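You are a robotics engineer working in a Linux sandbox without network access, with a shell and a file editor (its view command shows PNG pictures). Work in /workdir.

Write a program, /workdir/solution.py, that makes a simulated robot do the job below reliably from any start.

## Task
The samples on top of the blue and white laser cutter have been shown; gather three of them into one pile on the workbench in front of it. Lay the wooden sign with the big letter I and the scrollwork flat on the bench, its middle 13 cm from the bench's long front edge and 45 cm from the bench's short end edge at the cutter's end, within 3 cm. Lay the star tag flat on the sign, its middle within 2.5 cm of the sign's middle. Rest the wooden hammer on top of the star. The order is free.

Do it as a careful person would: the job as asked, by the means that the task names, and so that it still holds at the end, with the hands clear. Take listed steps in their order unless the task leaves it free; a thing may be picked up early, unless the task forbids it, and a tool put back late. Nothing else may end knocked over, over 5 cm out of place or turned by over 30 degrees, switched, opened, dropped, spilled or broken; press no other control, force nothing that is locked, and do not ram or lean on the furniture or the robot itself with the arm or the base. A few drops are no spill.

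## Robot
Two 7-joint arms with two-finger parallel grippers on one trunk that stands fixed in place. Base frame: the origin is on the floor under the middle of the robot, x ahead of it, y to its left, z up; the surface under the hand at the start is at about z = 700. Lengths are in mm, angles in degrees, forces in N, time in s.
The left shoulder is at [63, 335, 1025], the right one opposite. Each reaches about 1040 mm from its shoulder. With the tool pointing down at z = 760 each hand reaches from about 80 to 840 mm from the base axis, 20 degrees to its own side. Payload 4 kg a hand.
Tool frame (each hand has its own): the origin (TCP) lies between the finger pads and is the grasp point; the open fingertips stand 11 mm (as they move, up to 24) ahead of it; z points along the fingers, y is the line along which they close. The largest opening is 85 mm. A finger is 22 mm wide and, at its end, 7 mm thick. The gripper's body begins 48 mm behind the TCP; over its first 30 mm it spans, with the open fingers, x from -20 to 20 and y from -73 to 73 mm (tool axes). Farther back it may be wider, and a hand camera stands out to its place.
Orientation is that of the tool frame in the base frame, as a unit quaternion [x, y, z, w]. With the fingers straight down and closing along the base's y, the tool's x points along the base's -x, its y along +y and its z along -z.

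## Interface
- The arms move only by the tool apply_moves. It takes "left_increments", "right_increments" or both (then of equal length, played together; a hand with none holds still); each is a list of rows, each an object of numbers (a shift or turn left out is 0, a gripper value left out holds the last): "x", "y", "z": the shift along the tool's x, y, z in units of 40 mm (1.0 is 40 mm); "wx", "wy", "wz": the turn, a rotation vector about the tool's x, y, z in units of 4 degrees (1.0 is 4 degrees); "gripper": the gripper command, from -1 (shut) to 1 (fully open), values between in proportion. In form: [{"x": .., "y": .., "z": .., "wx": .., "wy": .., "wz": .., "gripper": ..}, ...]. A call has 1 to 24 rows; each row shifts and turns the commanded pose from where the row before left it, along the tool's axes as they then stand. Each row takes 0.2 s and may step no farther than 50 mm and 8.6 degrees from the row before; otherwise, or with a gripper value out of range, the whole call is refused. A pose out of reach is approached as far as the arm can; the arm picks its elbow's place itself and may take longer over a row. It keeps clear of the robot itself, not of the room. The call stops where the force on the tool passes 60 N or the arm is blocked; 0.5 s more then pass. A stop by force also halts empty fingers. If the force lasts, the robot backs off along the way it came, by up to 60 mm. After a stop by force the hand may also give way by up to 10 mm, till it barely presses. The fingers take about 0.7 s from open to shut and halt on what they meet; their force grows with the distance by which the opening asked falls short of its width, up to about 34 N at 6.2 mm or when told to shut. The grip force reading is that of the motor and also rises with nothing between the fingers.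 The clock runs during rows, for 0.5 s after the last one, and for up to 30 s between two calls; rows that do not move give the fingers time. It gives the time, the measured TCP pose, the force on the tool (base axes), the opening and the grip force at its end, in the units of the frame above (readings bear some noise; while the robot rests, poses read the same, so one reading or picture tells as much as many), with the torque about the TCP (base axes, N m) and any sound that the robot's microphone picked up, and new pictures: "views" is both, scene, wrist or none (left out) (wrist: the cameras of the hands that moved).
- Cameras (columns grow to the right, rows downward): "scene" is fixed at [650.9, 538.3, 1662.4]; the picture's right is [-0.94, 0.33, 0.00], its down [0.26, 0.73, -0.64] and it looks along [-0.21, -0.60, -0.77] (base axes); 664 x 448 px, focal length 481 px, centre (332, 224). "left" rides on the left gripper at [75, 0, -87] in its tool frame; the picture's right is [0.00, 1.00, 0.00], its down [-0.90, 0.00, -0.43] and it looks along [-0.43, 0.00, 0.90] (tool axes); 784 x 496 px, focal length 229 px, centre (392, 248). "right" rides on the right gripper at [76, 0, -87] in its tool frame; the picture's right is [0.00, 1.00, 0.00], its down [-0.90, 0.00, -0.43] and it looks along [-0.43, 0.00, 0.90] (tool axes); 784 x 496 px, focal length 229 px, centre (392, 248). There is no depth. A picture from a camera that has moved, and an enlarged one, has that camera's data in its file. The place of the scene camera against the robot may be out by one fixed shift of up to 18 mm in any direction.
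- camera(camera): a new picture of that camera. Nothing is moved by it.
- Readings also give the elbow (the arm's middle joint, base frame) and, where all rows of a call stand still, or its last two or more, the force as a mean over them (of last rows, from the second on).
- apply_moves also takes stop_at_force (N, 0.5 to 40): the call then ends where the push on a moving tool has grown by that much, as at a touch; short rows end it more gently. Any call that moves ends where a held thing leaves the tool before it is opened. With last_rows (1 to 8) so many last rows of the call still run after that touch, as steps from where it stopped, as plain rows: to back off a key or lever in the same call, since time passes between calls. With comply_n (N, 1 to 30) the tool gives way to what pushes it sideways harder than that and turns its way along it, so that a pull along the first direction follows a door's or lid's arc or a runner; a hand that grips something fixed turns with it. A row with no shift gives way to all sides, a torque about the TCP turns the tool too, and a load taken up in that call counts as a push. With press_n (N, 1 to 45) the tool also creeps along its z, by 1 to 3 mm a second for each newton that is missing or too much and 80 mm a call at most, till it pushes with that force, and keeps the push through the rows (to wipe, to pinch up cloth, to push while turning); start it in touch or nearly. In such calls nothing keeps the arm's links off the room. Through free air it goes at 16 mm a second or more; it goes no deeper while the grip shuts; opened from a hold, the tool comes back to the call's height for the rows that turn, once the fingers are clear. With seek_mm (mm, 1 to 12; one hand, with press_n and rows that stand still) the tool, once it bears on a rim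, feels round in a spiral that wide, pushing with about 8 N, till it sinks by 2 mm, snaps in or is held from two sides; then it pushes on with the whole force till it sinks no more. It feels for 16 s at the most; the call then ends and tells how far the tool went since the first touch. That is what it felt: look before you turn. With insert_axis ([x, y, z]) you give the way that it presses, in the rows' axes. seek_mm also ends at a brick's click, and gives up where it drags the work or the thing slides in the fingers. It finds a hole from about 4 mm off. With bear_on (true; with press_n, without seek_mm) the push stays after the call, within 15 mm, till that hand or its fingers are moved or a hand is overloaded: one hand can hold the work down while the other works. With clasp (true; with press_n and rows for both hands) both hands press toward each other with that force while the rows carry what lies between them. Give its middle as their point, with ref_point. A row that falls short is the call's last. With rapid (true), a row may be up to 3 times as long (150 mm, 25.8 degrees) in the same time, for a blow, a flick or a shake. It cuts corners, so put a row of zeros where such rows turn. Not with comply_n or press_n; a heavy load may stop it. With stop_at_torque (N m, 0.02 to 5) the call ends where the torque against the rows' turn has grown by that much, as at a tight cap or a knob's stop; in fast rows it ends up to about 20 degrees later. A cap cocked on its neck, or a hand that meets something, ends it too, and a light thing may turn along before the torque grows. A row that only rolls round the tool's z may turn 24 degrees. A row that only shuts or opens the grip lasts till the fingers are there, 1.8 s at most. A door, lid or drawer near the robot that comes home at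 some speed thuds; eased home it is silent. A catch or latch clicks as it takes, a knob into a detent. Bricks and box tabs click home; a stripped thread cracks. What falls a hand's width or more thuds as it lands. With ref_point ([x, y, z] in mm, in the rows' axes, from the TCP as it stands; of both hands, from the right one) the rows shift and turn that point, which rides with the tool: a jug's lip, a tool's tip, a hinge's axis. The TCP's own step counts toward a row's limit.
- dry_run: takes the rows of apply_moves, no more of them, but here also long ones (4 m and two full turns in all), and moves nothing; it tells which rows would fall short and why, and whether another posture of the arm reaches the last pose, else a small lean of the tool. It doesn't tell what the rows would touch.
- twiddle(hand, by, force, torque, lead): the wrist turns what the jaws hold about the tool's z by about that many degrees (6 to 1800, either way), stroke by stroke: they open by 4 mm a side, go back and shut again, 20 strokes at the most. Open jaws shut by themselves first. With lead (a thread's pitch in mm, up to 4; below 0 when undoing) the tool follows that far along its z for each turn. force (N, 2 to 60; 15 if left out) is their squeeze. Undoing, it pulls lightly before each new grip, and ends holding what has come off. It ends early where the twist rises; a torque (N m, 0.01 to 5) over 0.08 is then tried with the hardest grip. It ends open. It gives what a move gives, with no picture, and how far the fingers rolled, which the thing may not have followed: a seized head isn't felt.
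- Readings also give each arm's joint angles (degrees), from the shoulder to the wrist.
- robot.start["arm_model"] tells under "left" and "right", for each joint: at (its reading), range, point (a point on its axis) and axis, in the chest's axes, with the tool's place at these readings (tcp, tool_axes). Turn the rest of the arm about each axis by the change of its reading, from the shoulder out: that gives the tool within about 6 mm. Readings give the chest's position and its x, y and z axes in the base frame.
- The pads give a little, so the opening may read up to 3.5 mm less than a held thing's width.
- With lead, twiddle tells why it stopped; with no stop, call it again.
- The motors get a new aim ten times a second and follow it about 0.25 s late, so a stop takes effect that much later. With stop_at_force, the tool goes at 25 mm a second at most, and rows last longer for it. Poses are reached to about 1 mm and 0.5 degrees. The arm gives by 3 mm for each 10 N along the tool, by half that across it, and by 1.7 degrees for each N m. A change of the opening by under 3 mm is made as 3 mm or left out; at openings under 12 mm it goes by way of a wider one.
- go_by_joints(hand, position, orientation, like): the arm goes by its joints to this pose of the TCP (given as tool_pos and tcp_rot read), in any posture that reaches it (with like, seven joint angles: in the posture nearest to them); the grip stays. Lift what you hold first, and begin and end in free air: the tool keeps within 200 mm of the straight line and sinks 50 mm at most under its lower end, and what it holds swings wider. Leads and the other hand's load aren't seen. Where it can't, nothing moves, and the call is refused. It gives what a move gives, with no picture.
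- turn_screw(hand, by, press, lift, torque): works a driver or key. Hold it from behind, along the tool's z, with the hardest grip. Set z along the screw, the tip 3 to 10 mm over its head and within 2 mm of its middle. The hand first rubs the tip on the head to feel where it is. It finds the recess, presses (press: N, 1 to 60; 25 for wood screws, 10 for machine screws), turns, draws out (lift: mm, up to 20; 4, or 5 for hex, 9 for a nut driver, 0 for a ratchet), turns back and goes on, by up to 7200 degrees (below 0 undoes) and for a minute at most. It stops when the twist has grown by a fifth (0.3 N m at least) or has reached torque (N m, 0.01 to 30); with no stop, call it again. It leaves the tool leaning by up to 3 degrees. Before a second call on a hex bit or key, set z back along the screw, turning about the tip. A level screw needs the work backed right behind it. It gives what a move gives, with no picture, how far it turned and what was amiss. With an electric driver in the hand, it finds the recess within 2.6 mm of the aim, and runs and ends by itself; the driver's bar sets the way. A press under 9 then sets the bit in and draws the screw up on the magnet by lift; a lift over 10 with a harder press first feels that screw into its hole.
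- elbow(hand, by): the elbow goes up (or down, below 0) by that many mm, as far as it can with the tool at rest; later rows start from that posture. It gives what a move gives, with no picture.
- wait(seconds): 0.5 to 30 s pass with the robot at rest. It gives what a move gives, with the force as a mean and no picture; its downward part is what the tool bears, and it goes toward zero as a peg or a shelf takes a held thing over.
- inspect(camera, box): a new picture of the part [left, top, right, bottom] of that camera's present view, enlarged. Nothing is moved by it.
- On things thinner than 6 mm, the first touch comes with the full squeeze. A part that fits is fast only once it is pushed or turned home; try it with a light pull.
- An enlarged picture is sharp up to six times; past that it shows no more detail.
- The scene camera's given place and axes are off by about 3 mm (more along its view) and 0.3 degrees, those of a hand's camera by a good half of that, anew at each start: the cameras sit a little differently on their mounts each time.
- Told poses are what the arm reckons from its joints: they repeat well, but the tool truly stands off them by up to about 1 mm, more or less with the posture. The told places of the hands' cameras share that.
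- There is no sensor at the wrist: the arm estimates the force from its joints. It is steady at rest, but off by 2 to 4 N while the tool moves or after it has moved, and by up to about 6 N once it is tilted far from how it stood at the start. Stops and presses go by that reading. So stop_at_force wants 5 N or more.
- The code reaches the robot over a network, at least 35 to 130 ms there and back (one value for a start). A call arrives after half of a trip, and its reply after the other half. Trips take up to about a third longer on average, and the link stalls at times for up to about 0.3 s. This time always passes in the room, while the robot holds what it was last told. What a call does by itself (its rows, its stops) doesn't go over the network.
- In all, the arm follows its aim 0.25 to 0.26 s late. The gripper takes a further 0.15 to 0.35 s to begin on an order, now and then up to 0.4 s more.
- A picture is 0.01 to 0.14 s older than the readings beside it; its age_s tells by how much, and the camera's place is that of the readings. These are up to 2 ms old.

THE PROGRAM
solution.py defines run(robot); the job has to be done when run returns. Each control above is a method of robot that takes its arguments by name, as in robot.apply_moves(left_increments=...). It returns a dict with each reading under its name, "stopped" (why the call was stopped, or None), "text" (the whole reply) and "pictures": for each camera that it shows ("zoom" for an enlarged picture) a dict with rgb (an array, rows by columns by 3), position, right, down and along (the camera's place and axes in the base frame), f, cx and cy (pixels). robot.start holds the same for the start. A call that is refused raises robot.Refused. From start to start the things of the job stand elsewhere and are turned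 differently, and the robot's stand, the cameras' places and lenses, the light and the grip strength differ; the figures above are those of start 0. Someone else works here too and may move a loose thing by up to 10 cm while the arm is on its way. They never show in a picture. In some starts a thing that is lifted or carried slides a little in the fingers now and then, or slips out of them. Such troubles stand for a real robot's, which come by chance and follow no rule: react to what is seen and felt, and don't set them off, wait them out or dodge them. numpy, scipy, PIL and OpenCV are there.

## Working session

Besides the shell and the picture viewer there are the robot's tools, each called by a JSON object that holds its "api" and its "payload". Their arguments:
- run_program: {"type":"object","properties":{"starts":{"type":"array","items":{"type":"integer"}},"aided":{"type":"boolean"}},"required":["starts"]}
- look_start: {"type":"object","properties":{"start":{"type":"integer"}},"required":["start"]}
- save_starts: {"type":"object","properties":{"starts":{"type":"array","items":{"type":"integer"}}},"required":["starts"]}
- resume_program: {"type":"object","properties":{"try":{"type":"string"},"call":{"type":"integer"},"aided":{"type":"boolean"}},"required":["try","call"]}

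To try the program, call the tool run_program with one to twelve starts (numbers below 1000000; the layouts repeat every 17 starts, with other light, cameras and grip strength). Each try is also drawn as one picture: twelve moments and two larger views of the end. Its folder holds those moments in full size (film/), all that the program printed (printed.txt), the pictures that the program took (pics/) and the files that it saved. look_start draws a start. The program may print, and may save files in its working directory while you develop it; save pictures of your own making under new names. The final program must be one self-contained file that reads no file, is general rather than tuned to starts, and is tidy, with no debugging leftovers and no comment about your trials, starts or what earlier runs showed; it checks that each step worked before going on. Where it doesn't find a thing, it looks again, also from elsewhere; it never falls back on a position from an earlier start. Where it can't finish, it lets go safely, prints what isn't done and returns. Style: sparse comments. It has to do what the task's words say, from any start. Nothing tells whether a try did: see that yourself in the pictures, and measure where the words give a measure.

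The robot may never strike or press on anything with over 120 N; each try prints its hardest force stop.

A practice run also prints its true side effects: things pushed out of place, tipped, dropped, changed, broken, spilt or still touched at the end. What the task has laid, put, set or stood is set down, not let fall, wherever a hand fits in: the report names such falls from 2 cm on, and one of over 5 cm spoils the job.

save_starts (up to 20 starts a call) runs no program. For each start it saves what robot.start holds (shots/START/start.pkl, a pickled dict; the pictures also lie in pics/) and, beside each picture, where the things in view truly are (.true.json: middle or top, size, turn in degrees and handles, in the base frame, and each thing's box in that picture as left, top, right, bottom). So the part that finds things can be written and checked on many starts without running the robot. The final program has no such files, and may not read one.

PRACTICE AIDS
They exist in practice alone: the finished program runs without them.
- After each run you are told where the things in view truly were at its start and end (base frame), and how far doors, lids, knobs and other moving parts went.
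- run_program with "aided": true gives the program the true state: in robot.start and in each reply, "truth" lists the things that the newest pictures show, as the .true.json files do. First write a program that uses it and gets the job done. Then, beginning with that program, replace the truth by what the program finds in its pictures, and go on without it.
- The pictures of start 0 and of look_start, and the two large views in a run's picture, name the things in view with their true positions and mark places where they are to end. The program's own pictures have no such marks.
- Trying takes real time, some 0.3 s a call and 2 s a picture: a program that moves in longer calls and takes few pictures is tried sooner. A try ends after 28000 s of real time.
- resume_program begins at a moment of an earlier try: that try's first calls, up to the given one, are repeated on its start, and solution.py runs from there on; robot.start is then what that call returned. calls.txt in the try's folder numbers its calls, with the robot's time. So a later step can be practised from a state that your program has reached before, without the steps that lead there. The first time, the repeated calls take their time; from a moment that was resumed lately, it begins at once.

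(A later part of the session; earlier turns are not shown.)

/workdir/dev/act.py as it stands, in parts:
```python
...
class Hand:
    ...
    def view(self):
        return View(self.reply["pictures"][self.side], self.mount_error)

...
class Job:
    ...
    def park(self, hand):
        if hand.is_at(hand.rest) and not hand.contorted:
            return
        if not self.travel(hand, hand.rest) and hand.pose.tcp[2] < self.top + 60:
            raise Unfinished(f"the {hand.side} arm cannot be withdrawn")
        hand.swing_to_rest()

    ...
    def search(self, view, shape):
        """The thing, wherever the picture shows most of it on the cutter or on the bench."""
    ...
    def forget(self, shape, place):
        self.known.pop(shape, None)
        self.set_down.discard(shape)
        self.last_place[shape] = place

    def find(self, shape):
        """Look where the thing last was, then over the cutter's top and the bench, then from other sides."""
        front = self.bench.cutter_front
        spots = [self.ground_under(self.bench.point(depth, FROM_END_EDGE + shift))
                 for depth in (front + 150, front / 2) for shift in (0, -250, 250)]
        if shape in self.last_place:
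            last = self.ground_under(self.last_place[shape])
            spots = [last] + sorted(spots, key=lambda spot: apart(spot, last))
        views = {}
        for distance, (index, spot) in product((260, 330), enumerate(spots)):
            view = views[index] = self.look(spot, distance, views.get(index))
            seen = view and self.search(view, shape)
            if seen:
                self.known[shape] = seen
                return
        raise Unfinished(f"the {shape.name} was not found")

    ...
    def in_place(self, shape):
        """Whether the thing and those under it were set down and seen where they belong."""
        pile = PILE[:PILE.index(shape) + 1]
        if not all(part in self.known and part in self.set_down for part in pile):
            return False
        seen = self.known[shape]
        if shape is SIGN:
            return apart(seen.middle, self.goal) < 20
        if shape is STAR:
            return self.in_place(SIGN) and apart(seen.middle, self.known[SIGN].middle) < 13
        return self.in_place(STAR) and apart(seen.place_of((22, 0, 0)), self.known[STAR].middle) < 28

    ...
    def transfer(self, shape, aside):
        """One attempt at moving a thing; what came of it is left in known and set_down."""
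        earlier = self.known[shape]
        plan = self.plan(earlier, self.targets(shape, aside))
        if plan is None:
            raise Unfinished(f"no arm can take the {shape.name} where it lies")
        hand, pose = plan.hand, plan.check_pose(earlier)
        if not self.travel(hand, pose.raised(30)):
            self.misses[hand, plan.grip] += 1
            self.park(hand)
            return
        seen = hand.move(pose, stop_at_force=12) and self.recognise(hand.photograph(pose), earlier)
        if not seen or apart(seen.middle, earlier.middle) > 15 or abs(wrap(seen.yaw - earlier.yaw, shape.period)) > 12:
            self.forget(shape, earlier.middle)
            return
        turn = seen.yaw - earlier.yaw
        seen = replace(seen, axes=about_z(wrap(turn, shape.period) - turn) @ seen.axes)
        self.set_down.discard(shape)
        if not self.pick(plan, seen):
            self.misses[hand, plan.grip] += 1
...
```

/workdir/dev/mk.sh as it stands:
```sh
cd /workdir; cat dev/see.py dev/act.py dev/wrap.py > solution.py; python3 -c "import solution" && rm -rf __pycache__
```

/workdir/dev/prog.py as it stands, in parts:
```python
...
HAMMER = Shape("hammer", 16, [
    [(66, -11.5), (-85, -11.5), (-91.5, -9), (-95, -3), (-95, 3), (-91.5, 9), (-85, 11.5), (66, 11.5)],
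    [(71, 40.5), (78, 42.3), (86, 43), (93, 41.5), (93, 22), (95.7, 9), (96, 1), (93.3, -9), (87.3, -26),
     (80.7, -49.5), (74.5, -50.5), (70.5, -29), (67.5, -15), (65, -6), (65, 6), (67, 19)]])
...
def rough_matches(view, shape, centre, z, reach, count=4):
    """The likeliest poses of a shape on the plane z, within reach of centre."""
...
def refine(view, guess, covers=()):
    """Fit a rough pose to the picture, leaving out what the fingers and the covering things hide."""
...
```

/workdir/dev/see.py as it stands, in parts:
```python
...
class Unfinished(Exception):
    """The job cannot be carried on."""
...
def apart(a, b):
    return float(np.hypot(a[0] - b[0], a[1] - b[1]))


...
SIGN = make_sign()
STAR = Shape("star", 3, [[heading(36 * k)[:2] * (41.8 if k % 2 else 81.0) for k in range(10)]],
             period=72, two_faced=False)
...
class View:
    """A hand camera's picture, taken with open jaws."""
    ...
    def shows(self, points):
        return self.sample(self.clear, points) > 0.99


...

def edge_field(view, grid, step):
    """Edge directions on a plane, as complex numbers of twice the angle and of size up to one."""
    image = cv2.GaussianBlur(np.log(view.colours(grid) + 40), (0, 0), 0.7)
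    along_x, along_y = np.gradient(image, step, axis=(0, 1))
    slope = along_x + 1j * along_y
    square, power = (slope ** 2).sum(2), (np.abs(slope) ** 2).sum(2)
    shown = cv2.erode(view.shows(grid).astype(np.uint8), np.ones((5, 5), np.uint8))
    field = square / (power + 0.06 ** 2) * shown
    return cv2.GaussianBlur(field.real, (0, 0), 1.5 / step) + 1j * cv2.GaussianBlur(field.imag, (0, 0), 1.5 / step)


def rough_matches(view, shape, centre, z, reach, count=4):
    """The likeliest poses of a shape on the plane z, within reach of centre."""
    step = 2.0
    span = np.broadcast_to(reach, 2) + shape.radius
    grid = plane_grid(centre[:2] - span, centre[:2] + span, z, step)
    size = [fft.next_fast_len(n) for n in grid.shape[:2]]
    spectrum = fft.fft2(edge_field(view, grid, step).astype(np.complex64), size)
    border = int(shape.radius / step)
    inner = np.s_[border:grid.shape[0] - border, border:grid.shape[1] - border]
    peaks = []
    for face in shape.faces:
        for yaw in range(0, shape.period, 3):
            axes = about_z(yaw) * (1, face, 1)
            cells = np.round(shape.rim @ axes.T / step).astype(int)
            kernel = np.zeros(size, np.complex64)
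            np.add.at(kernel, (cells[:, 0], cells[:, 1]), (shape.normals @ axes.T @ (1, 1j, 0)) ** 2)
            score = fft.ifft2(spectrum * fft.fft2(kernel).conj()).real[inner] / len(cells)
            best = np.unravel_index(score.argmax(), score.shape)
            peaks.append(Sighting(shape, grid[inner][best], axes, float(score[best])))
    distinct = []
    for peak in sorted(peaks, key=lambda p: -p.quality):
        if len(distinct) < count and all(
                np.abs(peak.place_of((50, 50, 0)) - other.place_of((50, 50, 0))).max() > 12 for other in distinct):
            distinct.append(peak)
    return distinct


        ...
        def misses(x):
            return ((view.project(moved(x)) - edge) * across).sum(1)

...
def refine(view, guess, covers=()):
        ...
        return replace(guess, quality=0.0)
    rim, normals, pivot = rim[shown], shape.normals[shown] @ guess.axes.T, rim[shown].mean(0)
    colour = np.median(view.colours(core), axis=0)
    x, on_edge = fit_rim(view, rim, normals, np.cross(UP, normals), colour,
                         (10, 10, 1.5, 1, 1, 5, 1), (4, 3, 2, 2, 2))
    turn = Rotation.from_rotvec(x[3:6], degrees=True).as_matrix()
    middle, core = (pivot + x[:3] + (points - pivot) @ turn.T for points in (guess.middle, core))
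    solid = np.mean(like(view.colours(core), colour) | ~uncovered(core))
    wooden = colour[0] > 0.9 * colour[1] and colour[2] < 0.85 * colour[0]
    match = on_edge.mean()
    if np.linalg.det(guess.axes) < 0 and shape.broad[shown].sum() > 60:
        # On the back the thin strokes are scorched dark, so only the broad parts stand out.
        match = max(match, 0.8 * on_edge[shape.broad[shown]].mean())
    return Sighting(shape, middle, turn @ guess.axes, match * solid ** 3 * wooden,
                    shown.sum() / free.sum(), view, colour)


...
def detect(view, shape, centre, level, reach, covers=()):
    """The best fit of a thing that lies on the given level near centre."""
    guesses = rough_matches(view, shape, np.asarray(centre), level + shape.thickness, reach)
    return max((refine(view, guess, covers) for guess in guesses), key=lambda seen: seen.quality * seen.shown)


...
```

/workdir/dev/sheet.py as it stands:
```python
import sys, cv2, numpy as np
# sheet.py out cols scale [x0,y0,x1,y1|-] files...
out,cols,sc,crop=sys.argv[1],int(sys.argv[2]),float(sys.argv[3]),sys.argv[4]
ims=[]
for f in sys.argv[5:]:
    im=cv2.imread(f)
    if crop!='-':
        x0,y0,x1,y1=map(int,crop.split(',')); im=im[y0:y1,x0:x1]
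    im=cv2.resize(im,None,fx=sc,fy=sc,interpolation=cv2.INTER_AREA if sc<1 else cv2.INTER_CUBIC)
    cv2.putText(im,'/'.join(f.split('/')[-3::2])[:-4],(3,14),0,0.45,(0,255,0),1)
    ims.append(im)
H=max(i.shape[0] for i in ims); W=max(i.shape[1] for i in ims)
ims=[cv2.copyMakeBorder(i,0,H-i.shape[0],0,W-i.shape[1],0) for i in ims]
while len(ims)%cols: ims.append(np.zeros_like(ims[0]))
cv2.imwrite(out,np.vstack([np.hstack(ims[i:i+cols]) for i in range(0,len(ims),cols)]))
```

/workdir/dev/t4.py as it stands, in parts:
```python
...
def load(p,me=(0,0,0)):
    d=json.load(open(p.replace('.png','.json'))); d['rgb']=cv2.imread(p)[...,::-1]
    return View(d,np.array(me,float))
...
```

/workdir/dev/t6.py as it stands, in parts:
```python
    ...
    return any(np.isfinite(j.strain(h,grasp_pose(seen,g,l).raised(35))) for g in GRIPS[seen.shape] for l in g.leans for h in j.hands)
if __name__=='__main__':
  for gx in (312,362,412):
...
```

View /workdir/view/a.png

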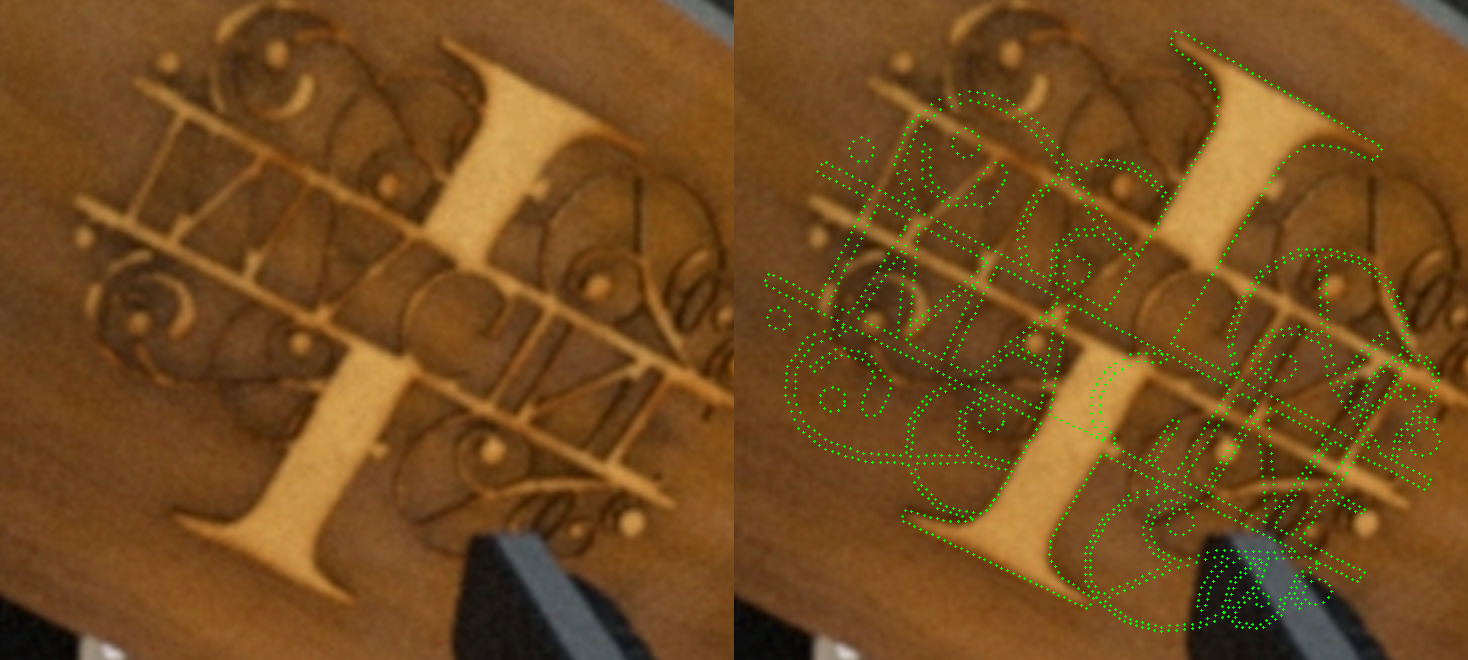

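```bash
cd /workdir && ls runs/018_start12/pics | grep png | tr '\n' ' '; echo; ls runs/018_start6/pics | grep png | tr '\n' ' '; python3 dev/sheet.py view/a.png 2 1 - runs/018_start12/pics/103_left.png runs/018_start12/pics/106_left.png runs/018_start6/pics/080_left.png runs/018_start6/pics/084_left.png; cat > dev/t8.py <<'E'
import sys; sys.path.insert(0,'dev')
from t4 import *
for p in ('018_start12/pics/103','018_start12/pics/106','018_start12/pics/109','018_start6/pics/080','018_start6/pics/084'):
    v=load(f'runs/{p}_left.png')
    for g in rough_matches(v,HAMMER,np.array([730,v.eye[1],0]),968,(220,350)):
        s=refine(v,g); print(p,g.middle.round(),round(g.yaw),round(np.linalg.det(g.axes)),round(g.quality,2),'->',s.middle.round(1),round(s.quality,2),round(s.shown,2),s.colour)
E
python3 dev/t8.py
```

```text
000_left.png 000_right.png 000_scene.png 007_left.png 011_left.png 016_left.png 020_left.png 025_left.png 049_left.png 055_left.png 079_left.png 085_left.png 103_left.png 106_left.png 109_left.png 114_left.png 138_left.png 
000_left.png 000_right.png 000_scene.png 007_left.png 011_left.png 016_left.png 041_left.png 047_left.png 072_left.png 077_left.png 080_left.png 084_left.png 087_left.png 092_left.png 116_left.png 018_start12/pics/103 [604. 359. 968.] 180 -1 0.61 -> [606.8 359.3 968. ] 0.0 1.0 [ 21.263672  74.57617  168.89453 ]
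018_start12/pics/103 [626. 359. 968.] 180 1 0.61 -> [628.  359.  968.1] 0.0 1.0 [ 19.       84.31445 183.1875 ]
018_start12/pics/103 [708. 359. 968.] 0 1 0.53 -> [705.3 358.3 968. ] 0.0 0.87 [ 16.6875   85.      186.31201]
018_start12/pics/103 [726. 359. 968.] 0 -1 0.53 -> [726.  358.1 968.1] 0.0 0.76 [ 15.       84.94531 186.51953]
018_start12/pics/106 [602. 363. 968.] 180 -1 0.6 -> [603.3 361.6 968.1] 0.0 1.0 [ 17.4375   67.09375 153.65625]
018_start12/pics/106 [624. 361. 968.] 180 1 0.59 -> [627.5 361.3 968.2] 0.0 1.0 [ 15.890625  74.71875  164.46387 ]
018_start12/pics/106 [626. 363. 968.] 177 -1 0.56 -> [627.5 361.3 968.2] 0.0 1.0 [ 15.025391  73.328125 162.71875 ]
018_start12/pics/106 [716. 361. 968.] 0 -1 0.53 -> [716.5 360.5 968.2] 0.0 0.77 [ 12.491699  73.947266 163.71094 ]
018_start12/pics/109 [752. 289. 968.] -15 1 0.6 -> [752.5 289.2 968.6] 0.78 0.81 [145.59375  109.875     61.535156]
018_start12/pics/109 [752. 289. 968.] -15 -1 0.58 -> [751.6 289.8 968.2] 0.72 0.82 [146.02734  109.96875   61.507812]
018_start12/pics/109 [626. 345. 968.] 180 -1 0.54 -> [628.3 344.3 968. ] 0.0 1.0 [ 17.86914  80.40625 177.18164]
018_start12/pics/109 [628. 345. 968.] 180 1 0.54 -> [628.4 344.3 968. ] 0.0 0.99 [ 17.447266  81.01465  177.75    ]
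018_start6/pics/080 [674. 407. 968.] 180 -1 0.63 -> [677.9 406.8 968. ] 0.0 1.0 [ 23.632812  95.97266  208.69922 ]
018_start6/pics/080 [652. 407. 968.] 180 1 0.61 -> [654.6 406.8 968.1] 0.0 1.0 [ 26.242188  89.3418   200.6875  ]
018_start6/pics/080 [840. 407. 968.] 0 -1 0.6 -> [840.6 406.4 968.1] 0.0 0.92 [ 14.933594  93.260254 206.35254 ]
018_start6/pics/080 [842. 407. 968.] 0 1 0.58 -> [841.1 406.4 968.1] 0.0 0.92 [ 15.4296875  93.12109   205.89502  ]
018_start6/pics/084 [676. 412. 968.] 180 -1 0.63 -> [678.4 411.9 968.2] 0.0 1.0 [ 27.15918 108.5625  233.57812]
018_start6/pics/084 [652. 412. 968.] 180 1 0.61 -> [653.8 412.  968.2] 0.0 0.98 [ 31.486328 105.15625  229.98438 ]
018_start6/pics/084 [772. 412. 968.] 0 1 0.54 -> [772.4 411.7 968.2] 0.0 0.8 [ 19.832031 103.96875  226.77344 ]
018_start6/pics/084 [778. 412. 968.] 0 -1 0.54 -> [773.4 411.7 968. ] 0.0 0.79 [ 20.      105.07617 227.33594]
```

View /workdir/view/a.png

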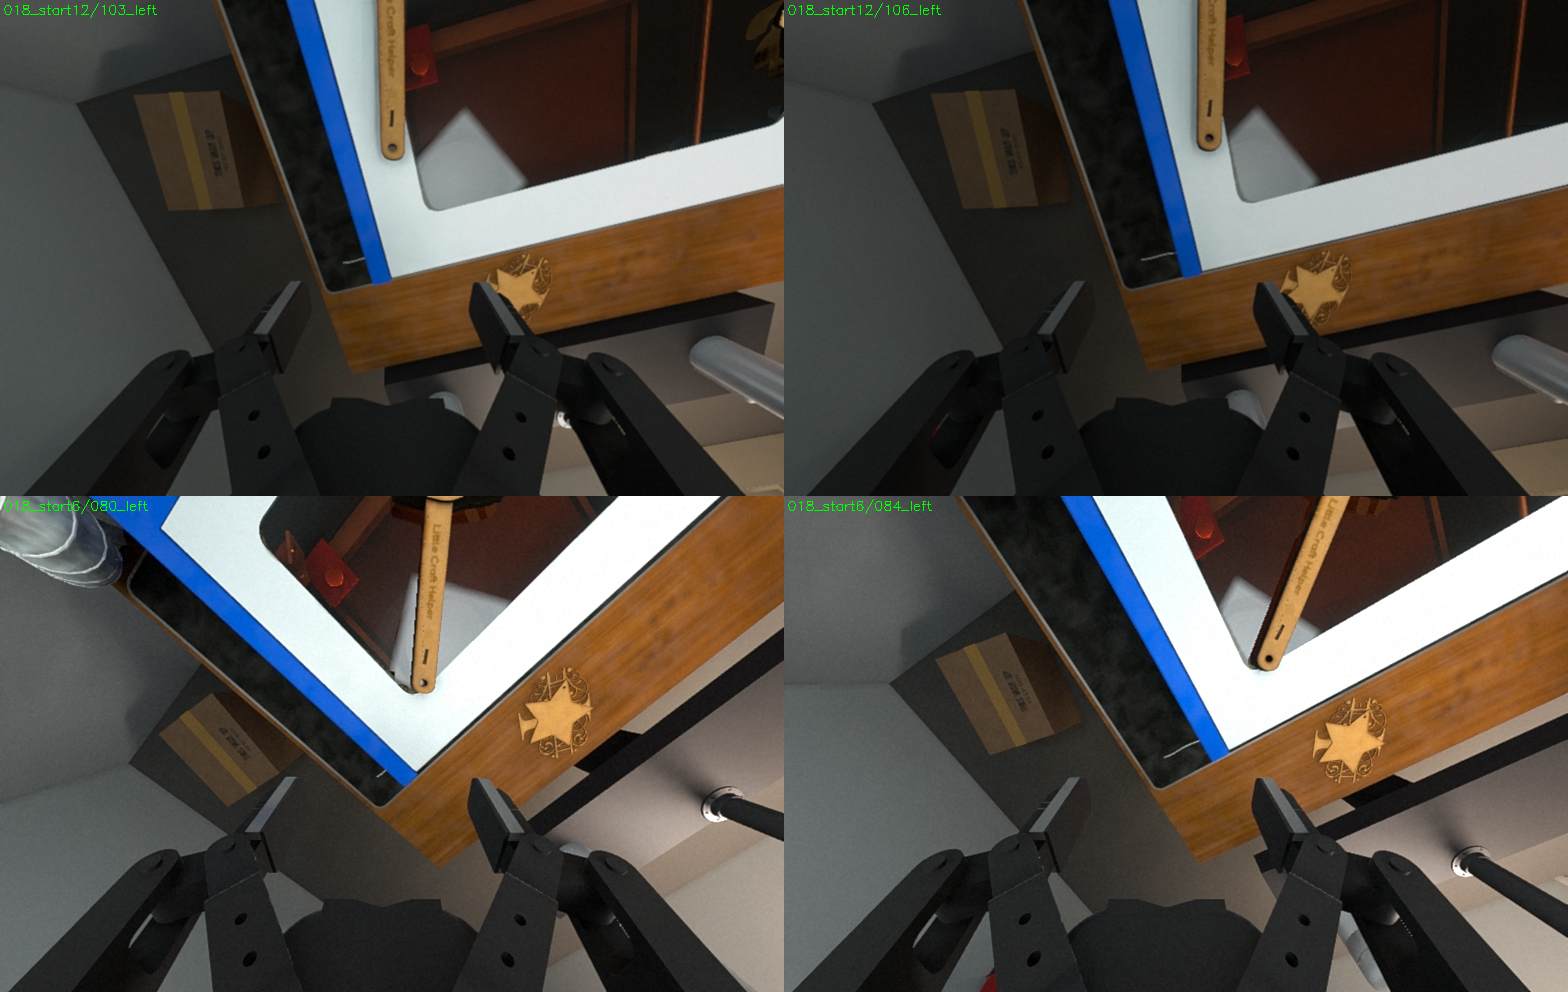

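```bash
cd /workdir && cp dev/see.py dev/see_v2.py && python3 - <<'E'
s=open('dev/see.py').read()
old=s[s.index("def edge_field"):s.index("def rough_matches")]
new='''def wooden(colours):
    return (colours[..., 0] > 0.9 * colours[..., 1]) & (colours[..., 2] < 0.85 * colours[..., 0])


def edge_field(view, grid, step):
    """Directions of the edges near wood on a plane, as complex numbers of twice the angle and of size up to one."""
    colours = view.colours(grid)
    along_x, along_y = np.gradient(cv2.GaussianBlur(np.log(colours + 40), (0, 0), 0.7), step, axis=(0, 1))
    slope = along_x + 1j * along_y
    square, power = (slope ** 2).sum(2), (np.abs(slope) ** 2).sum(2)
    shown = cv2.erode(view.shows(grid).astype(np.uint8), np.ones((5, 5), np.uint8))
    near_wood = cv2.dilate((wooden(colours) & (colours[..., 0] > 40)).astype(np.uint8), np.ones((7, 7), np.uint8))
    field = square / (power + 0.06 ** 2) * shown * near_wood
    return cv2.GaussianBlur(field.real, (0, 0), 1.5 / step) + 1j * cv2.GaussianBlur(field.imag, (0, 0), 1.5 / step)


'''
s=s.replace(old,new)
s=s.replace("    wooden = colour[0] > 0.9 * colour[1] and colour[2] < 0.85 * colour[0]\n","").replace("solid ** 3 * wooden,","solid ** 3 * wooden(colour),")
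open('dev/see.py','w').write(s)
s=open('dev/act.py').read()
s=s.replace("for depth in (front + 150, front / 2) for shift","for depth in (front + 150, front + 270, front / 2) for shift")
open('dev/act.py','w').write(s)
E
python3 dev/t8.py
cat > dev/t9.py <<'E'
# old vs new detection on the first cutter pictures of many runs
import sys,json,glob,numpy as np,cv2,importlib
sys.path.insert(0,'dev')
from multiprocessing import Pool
import see, see_v2
cv2.setNumThreads(1)
def one(p):
    d=json.load(open(p.replace('.png','.json'))); d['rgb']=cv2.imread(p)[...,::-1]
    out=[]
    for m in (see_v2,see):
        v=m.View(d); r=[]
        for sh in m.PILE:
            s=m.detect(v,sh,np.array([760,v.eye[1],0]),952,(220,350))
            r.append((s.quality>0.42 and s.shown>0.7,round(float(s.quality),2),round(float(s.shown),2),s.middle.round().astype(int)[:2].tolist()))
        out.append(r)
    return p,out
if __name__=='__main__':
    ps=[]
    for d in sorted(glob.glob('runs/01[3478]_*')): ps+=sorted(glob.glob(d+'/pics/*t.png'))[2:4]
    n=0
    for p,(a,b) in Pool(2).imap(one,ps):
        n+=sum(x[0] for x in b)
        for k in range(3):
            if a[k][0]!=b[k][0] or (a[k][0] and np.abs(np.subtract(a[k][3],b[k][3])).max()>2): print(p,k,a[k],b[k])
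    print(len(ps),n)
E
time OMP_NUM_THREADS=1 OPENBLAS_NUM_THREADS=1 python3 dev/t9.py
```

```text
018_start12/pics/103 [746. 293. 968.] -15 1 0.37 -> [746.5 291.7 967.9] 0.85 0.51 [154.6289  116.73926  65.14404]
018_start12/pics/103 [746. 293. 968.] -15 -1 0.37 -> [746.5 291.8 967.9] 0.86 0.51 [154.80371  116.765625  65.09961 ]
018_start12/pics/103 [714. 301. 968.] 165 1 0.34 -> [714.5 299.6 967.9] 0.09 0.87 [159.21484 122.34375  70.75   ]
018_start12/pics/103 [714. 301. 968.] 165 -1 0.34 -> [715.  299.5 967.9] 0.09 0.87 [159.6875  122.       70.46777]
018_start12/pics/106 [746. 293. 968.] -15 -1 0.35 -> [746.7 292.3 968. ] 0.87 0.48 [133.97314 100.48926  54.95703]
018_start12/pics/106 [746. 293. 968.] -15 1 0.35 -> [746.6 292.3 968. ] 0.88 0.48 [133.5625  100.38965  55.55127]
018_start12/pics/106 [710. 303. 968.] 165 -1 0.32 -> [710.  301.3 968. ] 0.07 0.85 [136.86328 104.46875  59.97461]
018_start12/pics/106 [710. 303. 968.] 165 1 0.32 -> [708.7 301.7 968. ] 0.07 0.85 [136.91797  105.265625  59.996094]
018_start12/pics/109 [752. 289. 968.] -15 1 0.6 -> [752.5 289.2 968.6] 0.78 0.81 [145.59375  109.875     61.535156]
018_start12/pics/109 [752. 289. 968.] -15 -1 0.58 -> [751.6 289.8 968.2] 0.72 0.82 [146.02734  109.96875   61.507812]
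018_start12/pics/109 [722. 297. 968.] 165 1 0.5 -> [721.8 297.4 968. ] 0.14 1.0 [148.59375 112.41504  63.79004]
018_start12/pics/109 [728. 295. 968.] 165 -1 0.47 -> [728.4 295.7 968. ] 0.16 1.0 [148.      111.75     63.66797]
018_start6/pics/080 [708. 259. 968.] -48 1 0.48 -> [708.7 259.  968.5] 0.8 0.7 [198.60352 149.13281  86.09766]
018_start6/pics/080 [708. 259. 968.] -48 -1 0.48 -> [708.2 259.4 968. ] 0.81 0.71 [198.58887 149.01562  85.32178]
018_start6/pics/080 [690. 279. 968.] 132 -1 0.46 -> [691.6 278.  968. ] 0.16 1.0 [203.375   153.67578  90.08301]
018_start6/pics/080 [690. 279. 968.] 132 1 0.46 -> [691.6 278.  968. ] 0.16 1.0 [203.83398 153.4375   90.05078]
018_start6/pics/084 [706. 262. 968.] -48 -1 0.47 -> [706.9 261.  968. ] 0.85 0.59 [207.6875  156.08203  90.06641]
018_start6/pics/084 [706. 262. 968.] -48 1 0.47 -> [706.9 261.  968. ] 0.84 0.59 [207.48047  155.65039   89.726074]
018_start6/pics/084 [686. 284. 968.] 132 -1 0.44 -> [688.2 281.9 968. ] 0.13 0.94 [212.83252  160.88086   94.364746]
018_start6/pics/084 [688. 282. 968.] 132 1 0.44 -> [688.9 281.1 968. ] 0.13 0.93 [212.65137 159.8291   93.36328]
runs/014_start27/pics/007_left.png 2 (np.False_, 0.0, 1.0, [670, 402]) (np.True_, 0.64, 0.79, [789, 345])
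runs/017_start46/pics/007_left.png 2 (np.False_, 0.0, 0.88, [605, 351]) (np.True_, 0.69, 0.74, [753, 290])
runs/018_start12/pics/007_left.png 2 (np.False_, 0.0, 0.87, [606, 355]) (np.True_, 0.82, 0.73, [754, 292])
62 154
real	1m23.101s
user	2m42.296s
sys	0m0.272s
```

```bash
cd /workdir && grep -h measure_room runs/01[3478]_*/events.txt | python3 -c "
import sys,re,numpy as np
E=[]
for l in sys.stdin:
    top=float(re.search(r'top (\S+)',l)[1]); g=np.array(re.search(r'goal \[(.*?)\]',l)[1].split(),float)
    t=np.array([round((g[0]-10)/50)*50+10,round(g[1]/50)*50]); E.append([*(g[:2]-t),top-950])
E=np.array(E); print(E.round(1).tolist()); print(E.mean(0),E.std(0),np.corrcoef(E.T).round(2))
"; cat start0/pics/000_scene.json | head -40; ls shots/0 shots/0/pics; python3 -c "
import json;t=json.load(open('/workdir/shots/0/pics/000_scene.true.json'));t=t['things'] if isinstance(t,dict) else t
for x in t:
    if 'bench' in x['name'] or 'goal' in x['name']: print(x)"
```

```text
[[0.9, -4.0, 1.0], [1.2, -4.4, 1.0], [0.8, -4.5, 0.0], [2.6, -3.6, 3.0], [1.7, -3.3, 2.0], [1.9, -4.9, 3.0], [1.1, -0.6, 0.0], [1.0, -2.7, -1.0], [2.5, -2.3, 0.0], [2.1, -4.0, 0.0], [3.9, -3.2, -1.0], [0.4, -0.7, 0.0], [4.3, -6.0, 1.0], [2.0, -6.1, 4.0], [1.0, -3.4, 1.0], [1.9, -5.7, 5.0], [2.7, -6.6, 1.0], [3.7, 0.2, -1.0], [2.1, -5.7, 0.0], [2.9, -4.2, 1.0], [-0.3, 0.9, 1.0], [2.5, -0.9, 0.0], [1.7, -2.2, 1.0], [1.2, -4.0, 0.0], [2.4, 2.6, -2.0], [2.9, -3.2, 0.0], [3.3, -6.1, 2.0], [-1.5, -5.1, 0.0], [1.3, -4.3, -1.0], [2.5, -4.7, 2.0], [0.1, -7.5, 5.0]]
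[ 1.83225806 -3.55483871  0.90322581] [1.23324568 2.28527385 1.67244921] [[ 1.   -0.04 -0.08]
 [-0.04  1.   -0.59]
 [-0.08 -0.59  1.  ]]
{"position": [650.9, 538.3, 1662.4], "right": [-0.9429, 0.3331, 0.0], "down": [0.2569, 0.7272, -0.6366], "along": [-0.2121, -0.6002, -0.7712], "f": 480.7, "cx": 332.0, "cy": 224.0, "age_s": 0.022}shots/0:
pics
start.pkl

shots/0/pics:
000_left.json
000_left.png
000_left.true.json
000_right.json
000_right.png
000_right.true.json
000_scene.json
000_scene.png
000_scene.true.json
{'name': 'bench front', 'top': [360.0, -620.0, 700.0], 'size': [2240.0, 240.0], 'yaw': -90.0}
```

View /workdir/start0/pics/000_scene.png

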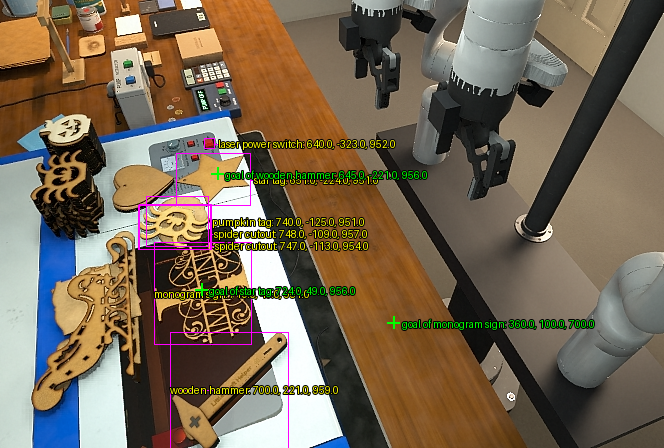

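```bash
cd /workdir && python3 - <<'E'
import re,glob,numpy as np
A=[];B=[];C=[]
for f in sorted(glob.glob('runs/01[3478]_*/events.txt')):
    L=open(f).read().split('\n')
    g=np.array(re.search(r'goal \[(.*?)\]',[l for l in L if 'measure_room' in l][0])[1].split(),float)
    last={}
    for l in L:
        m=re.search(r'recognise (\w+) \[(.*?)\] yaw (\S+)',l)
        if not m: continue
        p=np.array(m[2].split(),float); last[m[1]]=(p,float(m[3]))
        if m[1]=='sign' and p[2]<800 and np.hypot(*(p-g)[:2])<40:
            A.append(np.hypot(*(p-g)[:2]))
            if 'star' in last and np.hypot(*(last['star'][0]-p)[:2])<40: B.append(np.hypot(*(last['star'][0]-p)[:2]))
    h,y=last['hammer']; C.append(np.hypot(*(h[:2]+22*np.array([np.cos(np.radians(y)),np.sin(np.radians(y))])-last['star'][0][:2])))
for X in (A,B,C): print(len(X),np.percentile(X,[50,90]).round(1),np.sort(X)[-6:].round(1))
E
```

```text
94 [3.6 7.4] [ 8.3  8.5  9.7  9.7 10.8 14. ]
62 [2.2 5.5] [5.7 5.9 7.1 7.5 7.7 7.9]
31 [6.3 8.7] [8.1 8.4 8.7 8.9 9.7 9.7]
```

```bash
cd /workdir && python3 - <<'E'
s=open('dev/act.py').read()
s=s.replace("apart(seen.middle, self.goal) < 20","apart(seen.middle, self.goal) < 17").replace("self.known[SIGN].middle) < 13","self.known[SIGN].middle) < 12").replace("self.known[STAR].middle) < 28","self.known[STAR].middle) < 25")
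s=s.replace('''        if plan is None:
            raise Unfinished(f"no arm can take the {shape.name} where it lies")
''','''        if plan is None:
            self.misses[shape] += 1
            if self.misses[shape] > 2:
                raise Unfinished(f"no arm can take the {shape.name} where it lies")
            self.park(self.active)
            self.forget(shape, earlier.middle)
            return
''')
open('dev/act.py','w').write(s)
E
cat dev/see.py dev/act.py > solution.py; python3 -c "import solution"; rm -rf __pycache__; python3 -m pyflakes solution.py 2>&1 | head; awk 'length>120' solution.py; grep -n '#' solution.py | grep -v -- '-----'; wc -l solution.py; md5sum solution.py
```

```text
python3.13: No module named pyflakes
156:# Half of the open gripper's outline in its own camera's picture, in pixels from the centre.
300:        # On the back the thin strokes are scorched dark, so only the broad parts stand out.
432:# Balls that enclose the hand: middle in the tool frame, and radius.
589:    point: tuple    # middle of the fingertips on the thing
590:    turn: float     # the hand's yaw against the thing's
594:    squeeze: float  # the opening asked for when holding
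595:    rise: float     # from touching the ground to where the jaws close
596:    leans: tuple    # the best first
603:    # Beside the long stem of the I, between the scrolls and the serif.
607:    # Across the two notches behind a tip.
610:    # The handle at the balance point, or else its end or the head.
684:    # -- getting about
714:        # With the upper arm near upright, the arm tends to swing round into a contorted posture.
767:    # -- looking
873:    # -- what goes where
926:    # -- moving a thing
1057:            # What has only fallen onto the pile's place is taken off, to be laid there properly.
1077 solution.py
38246016195cc9b60dee2a655efb62f0  solution.py
```

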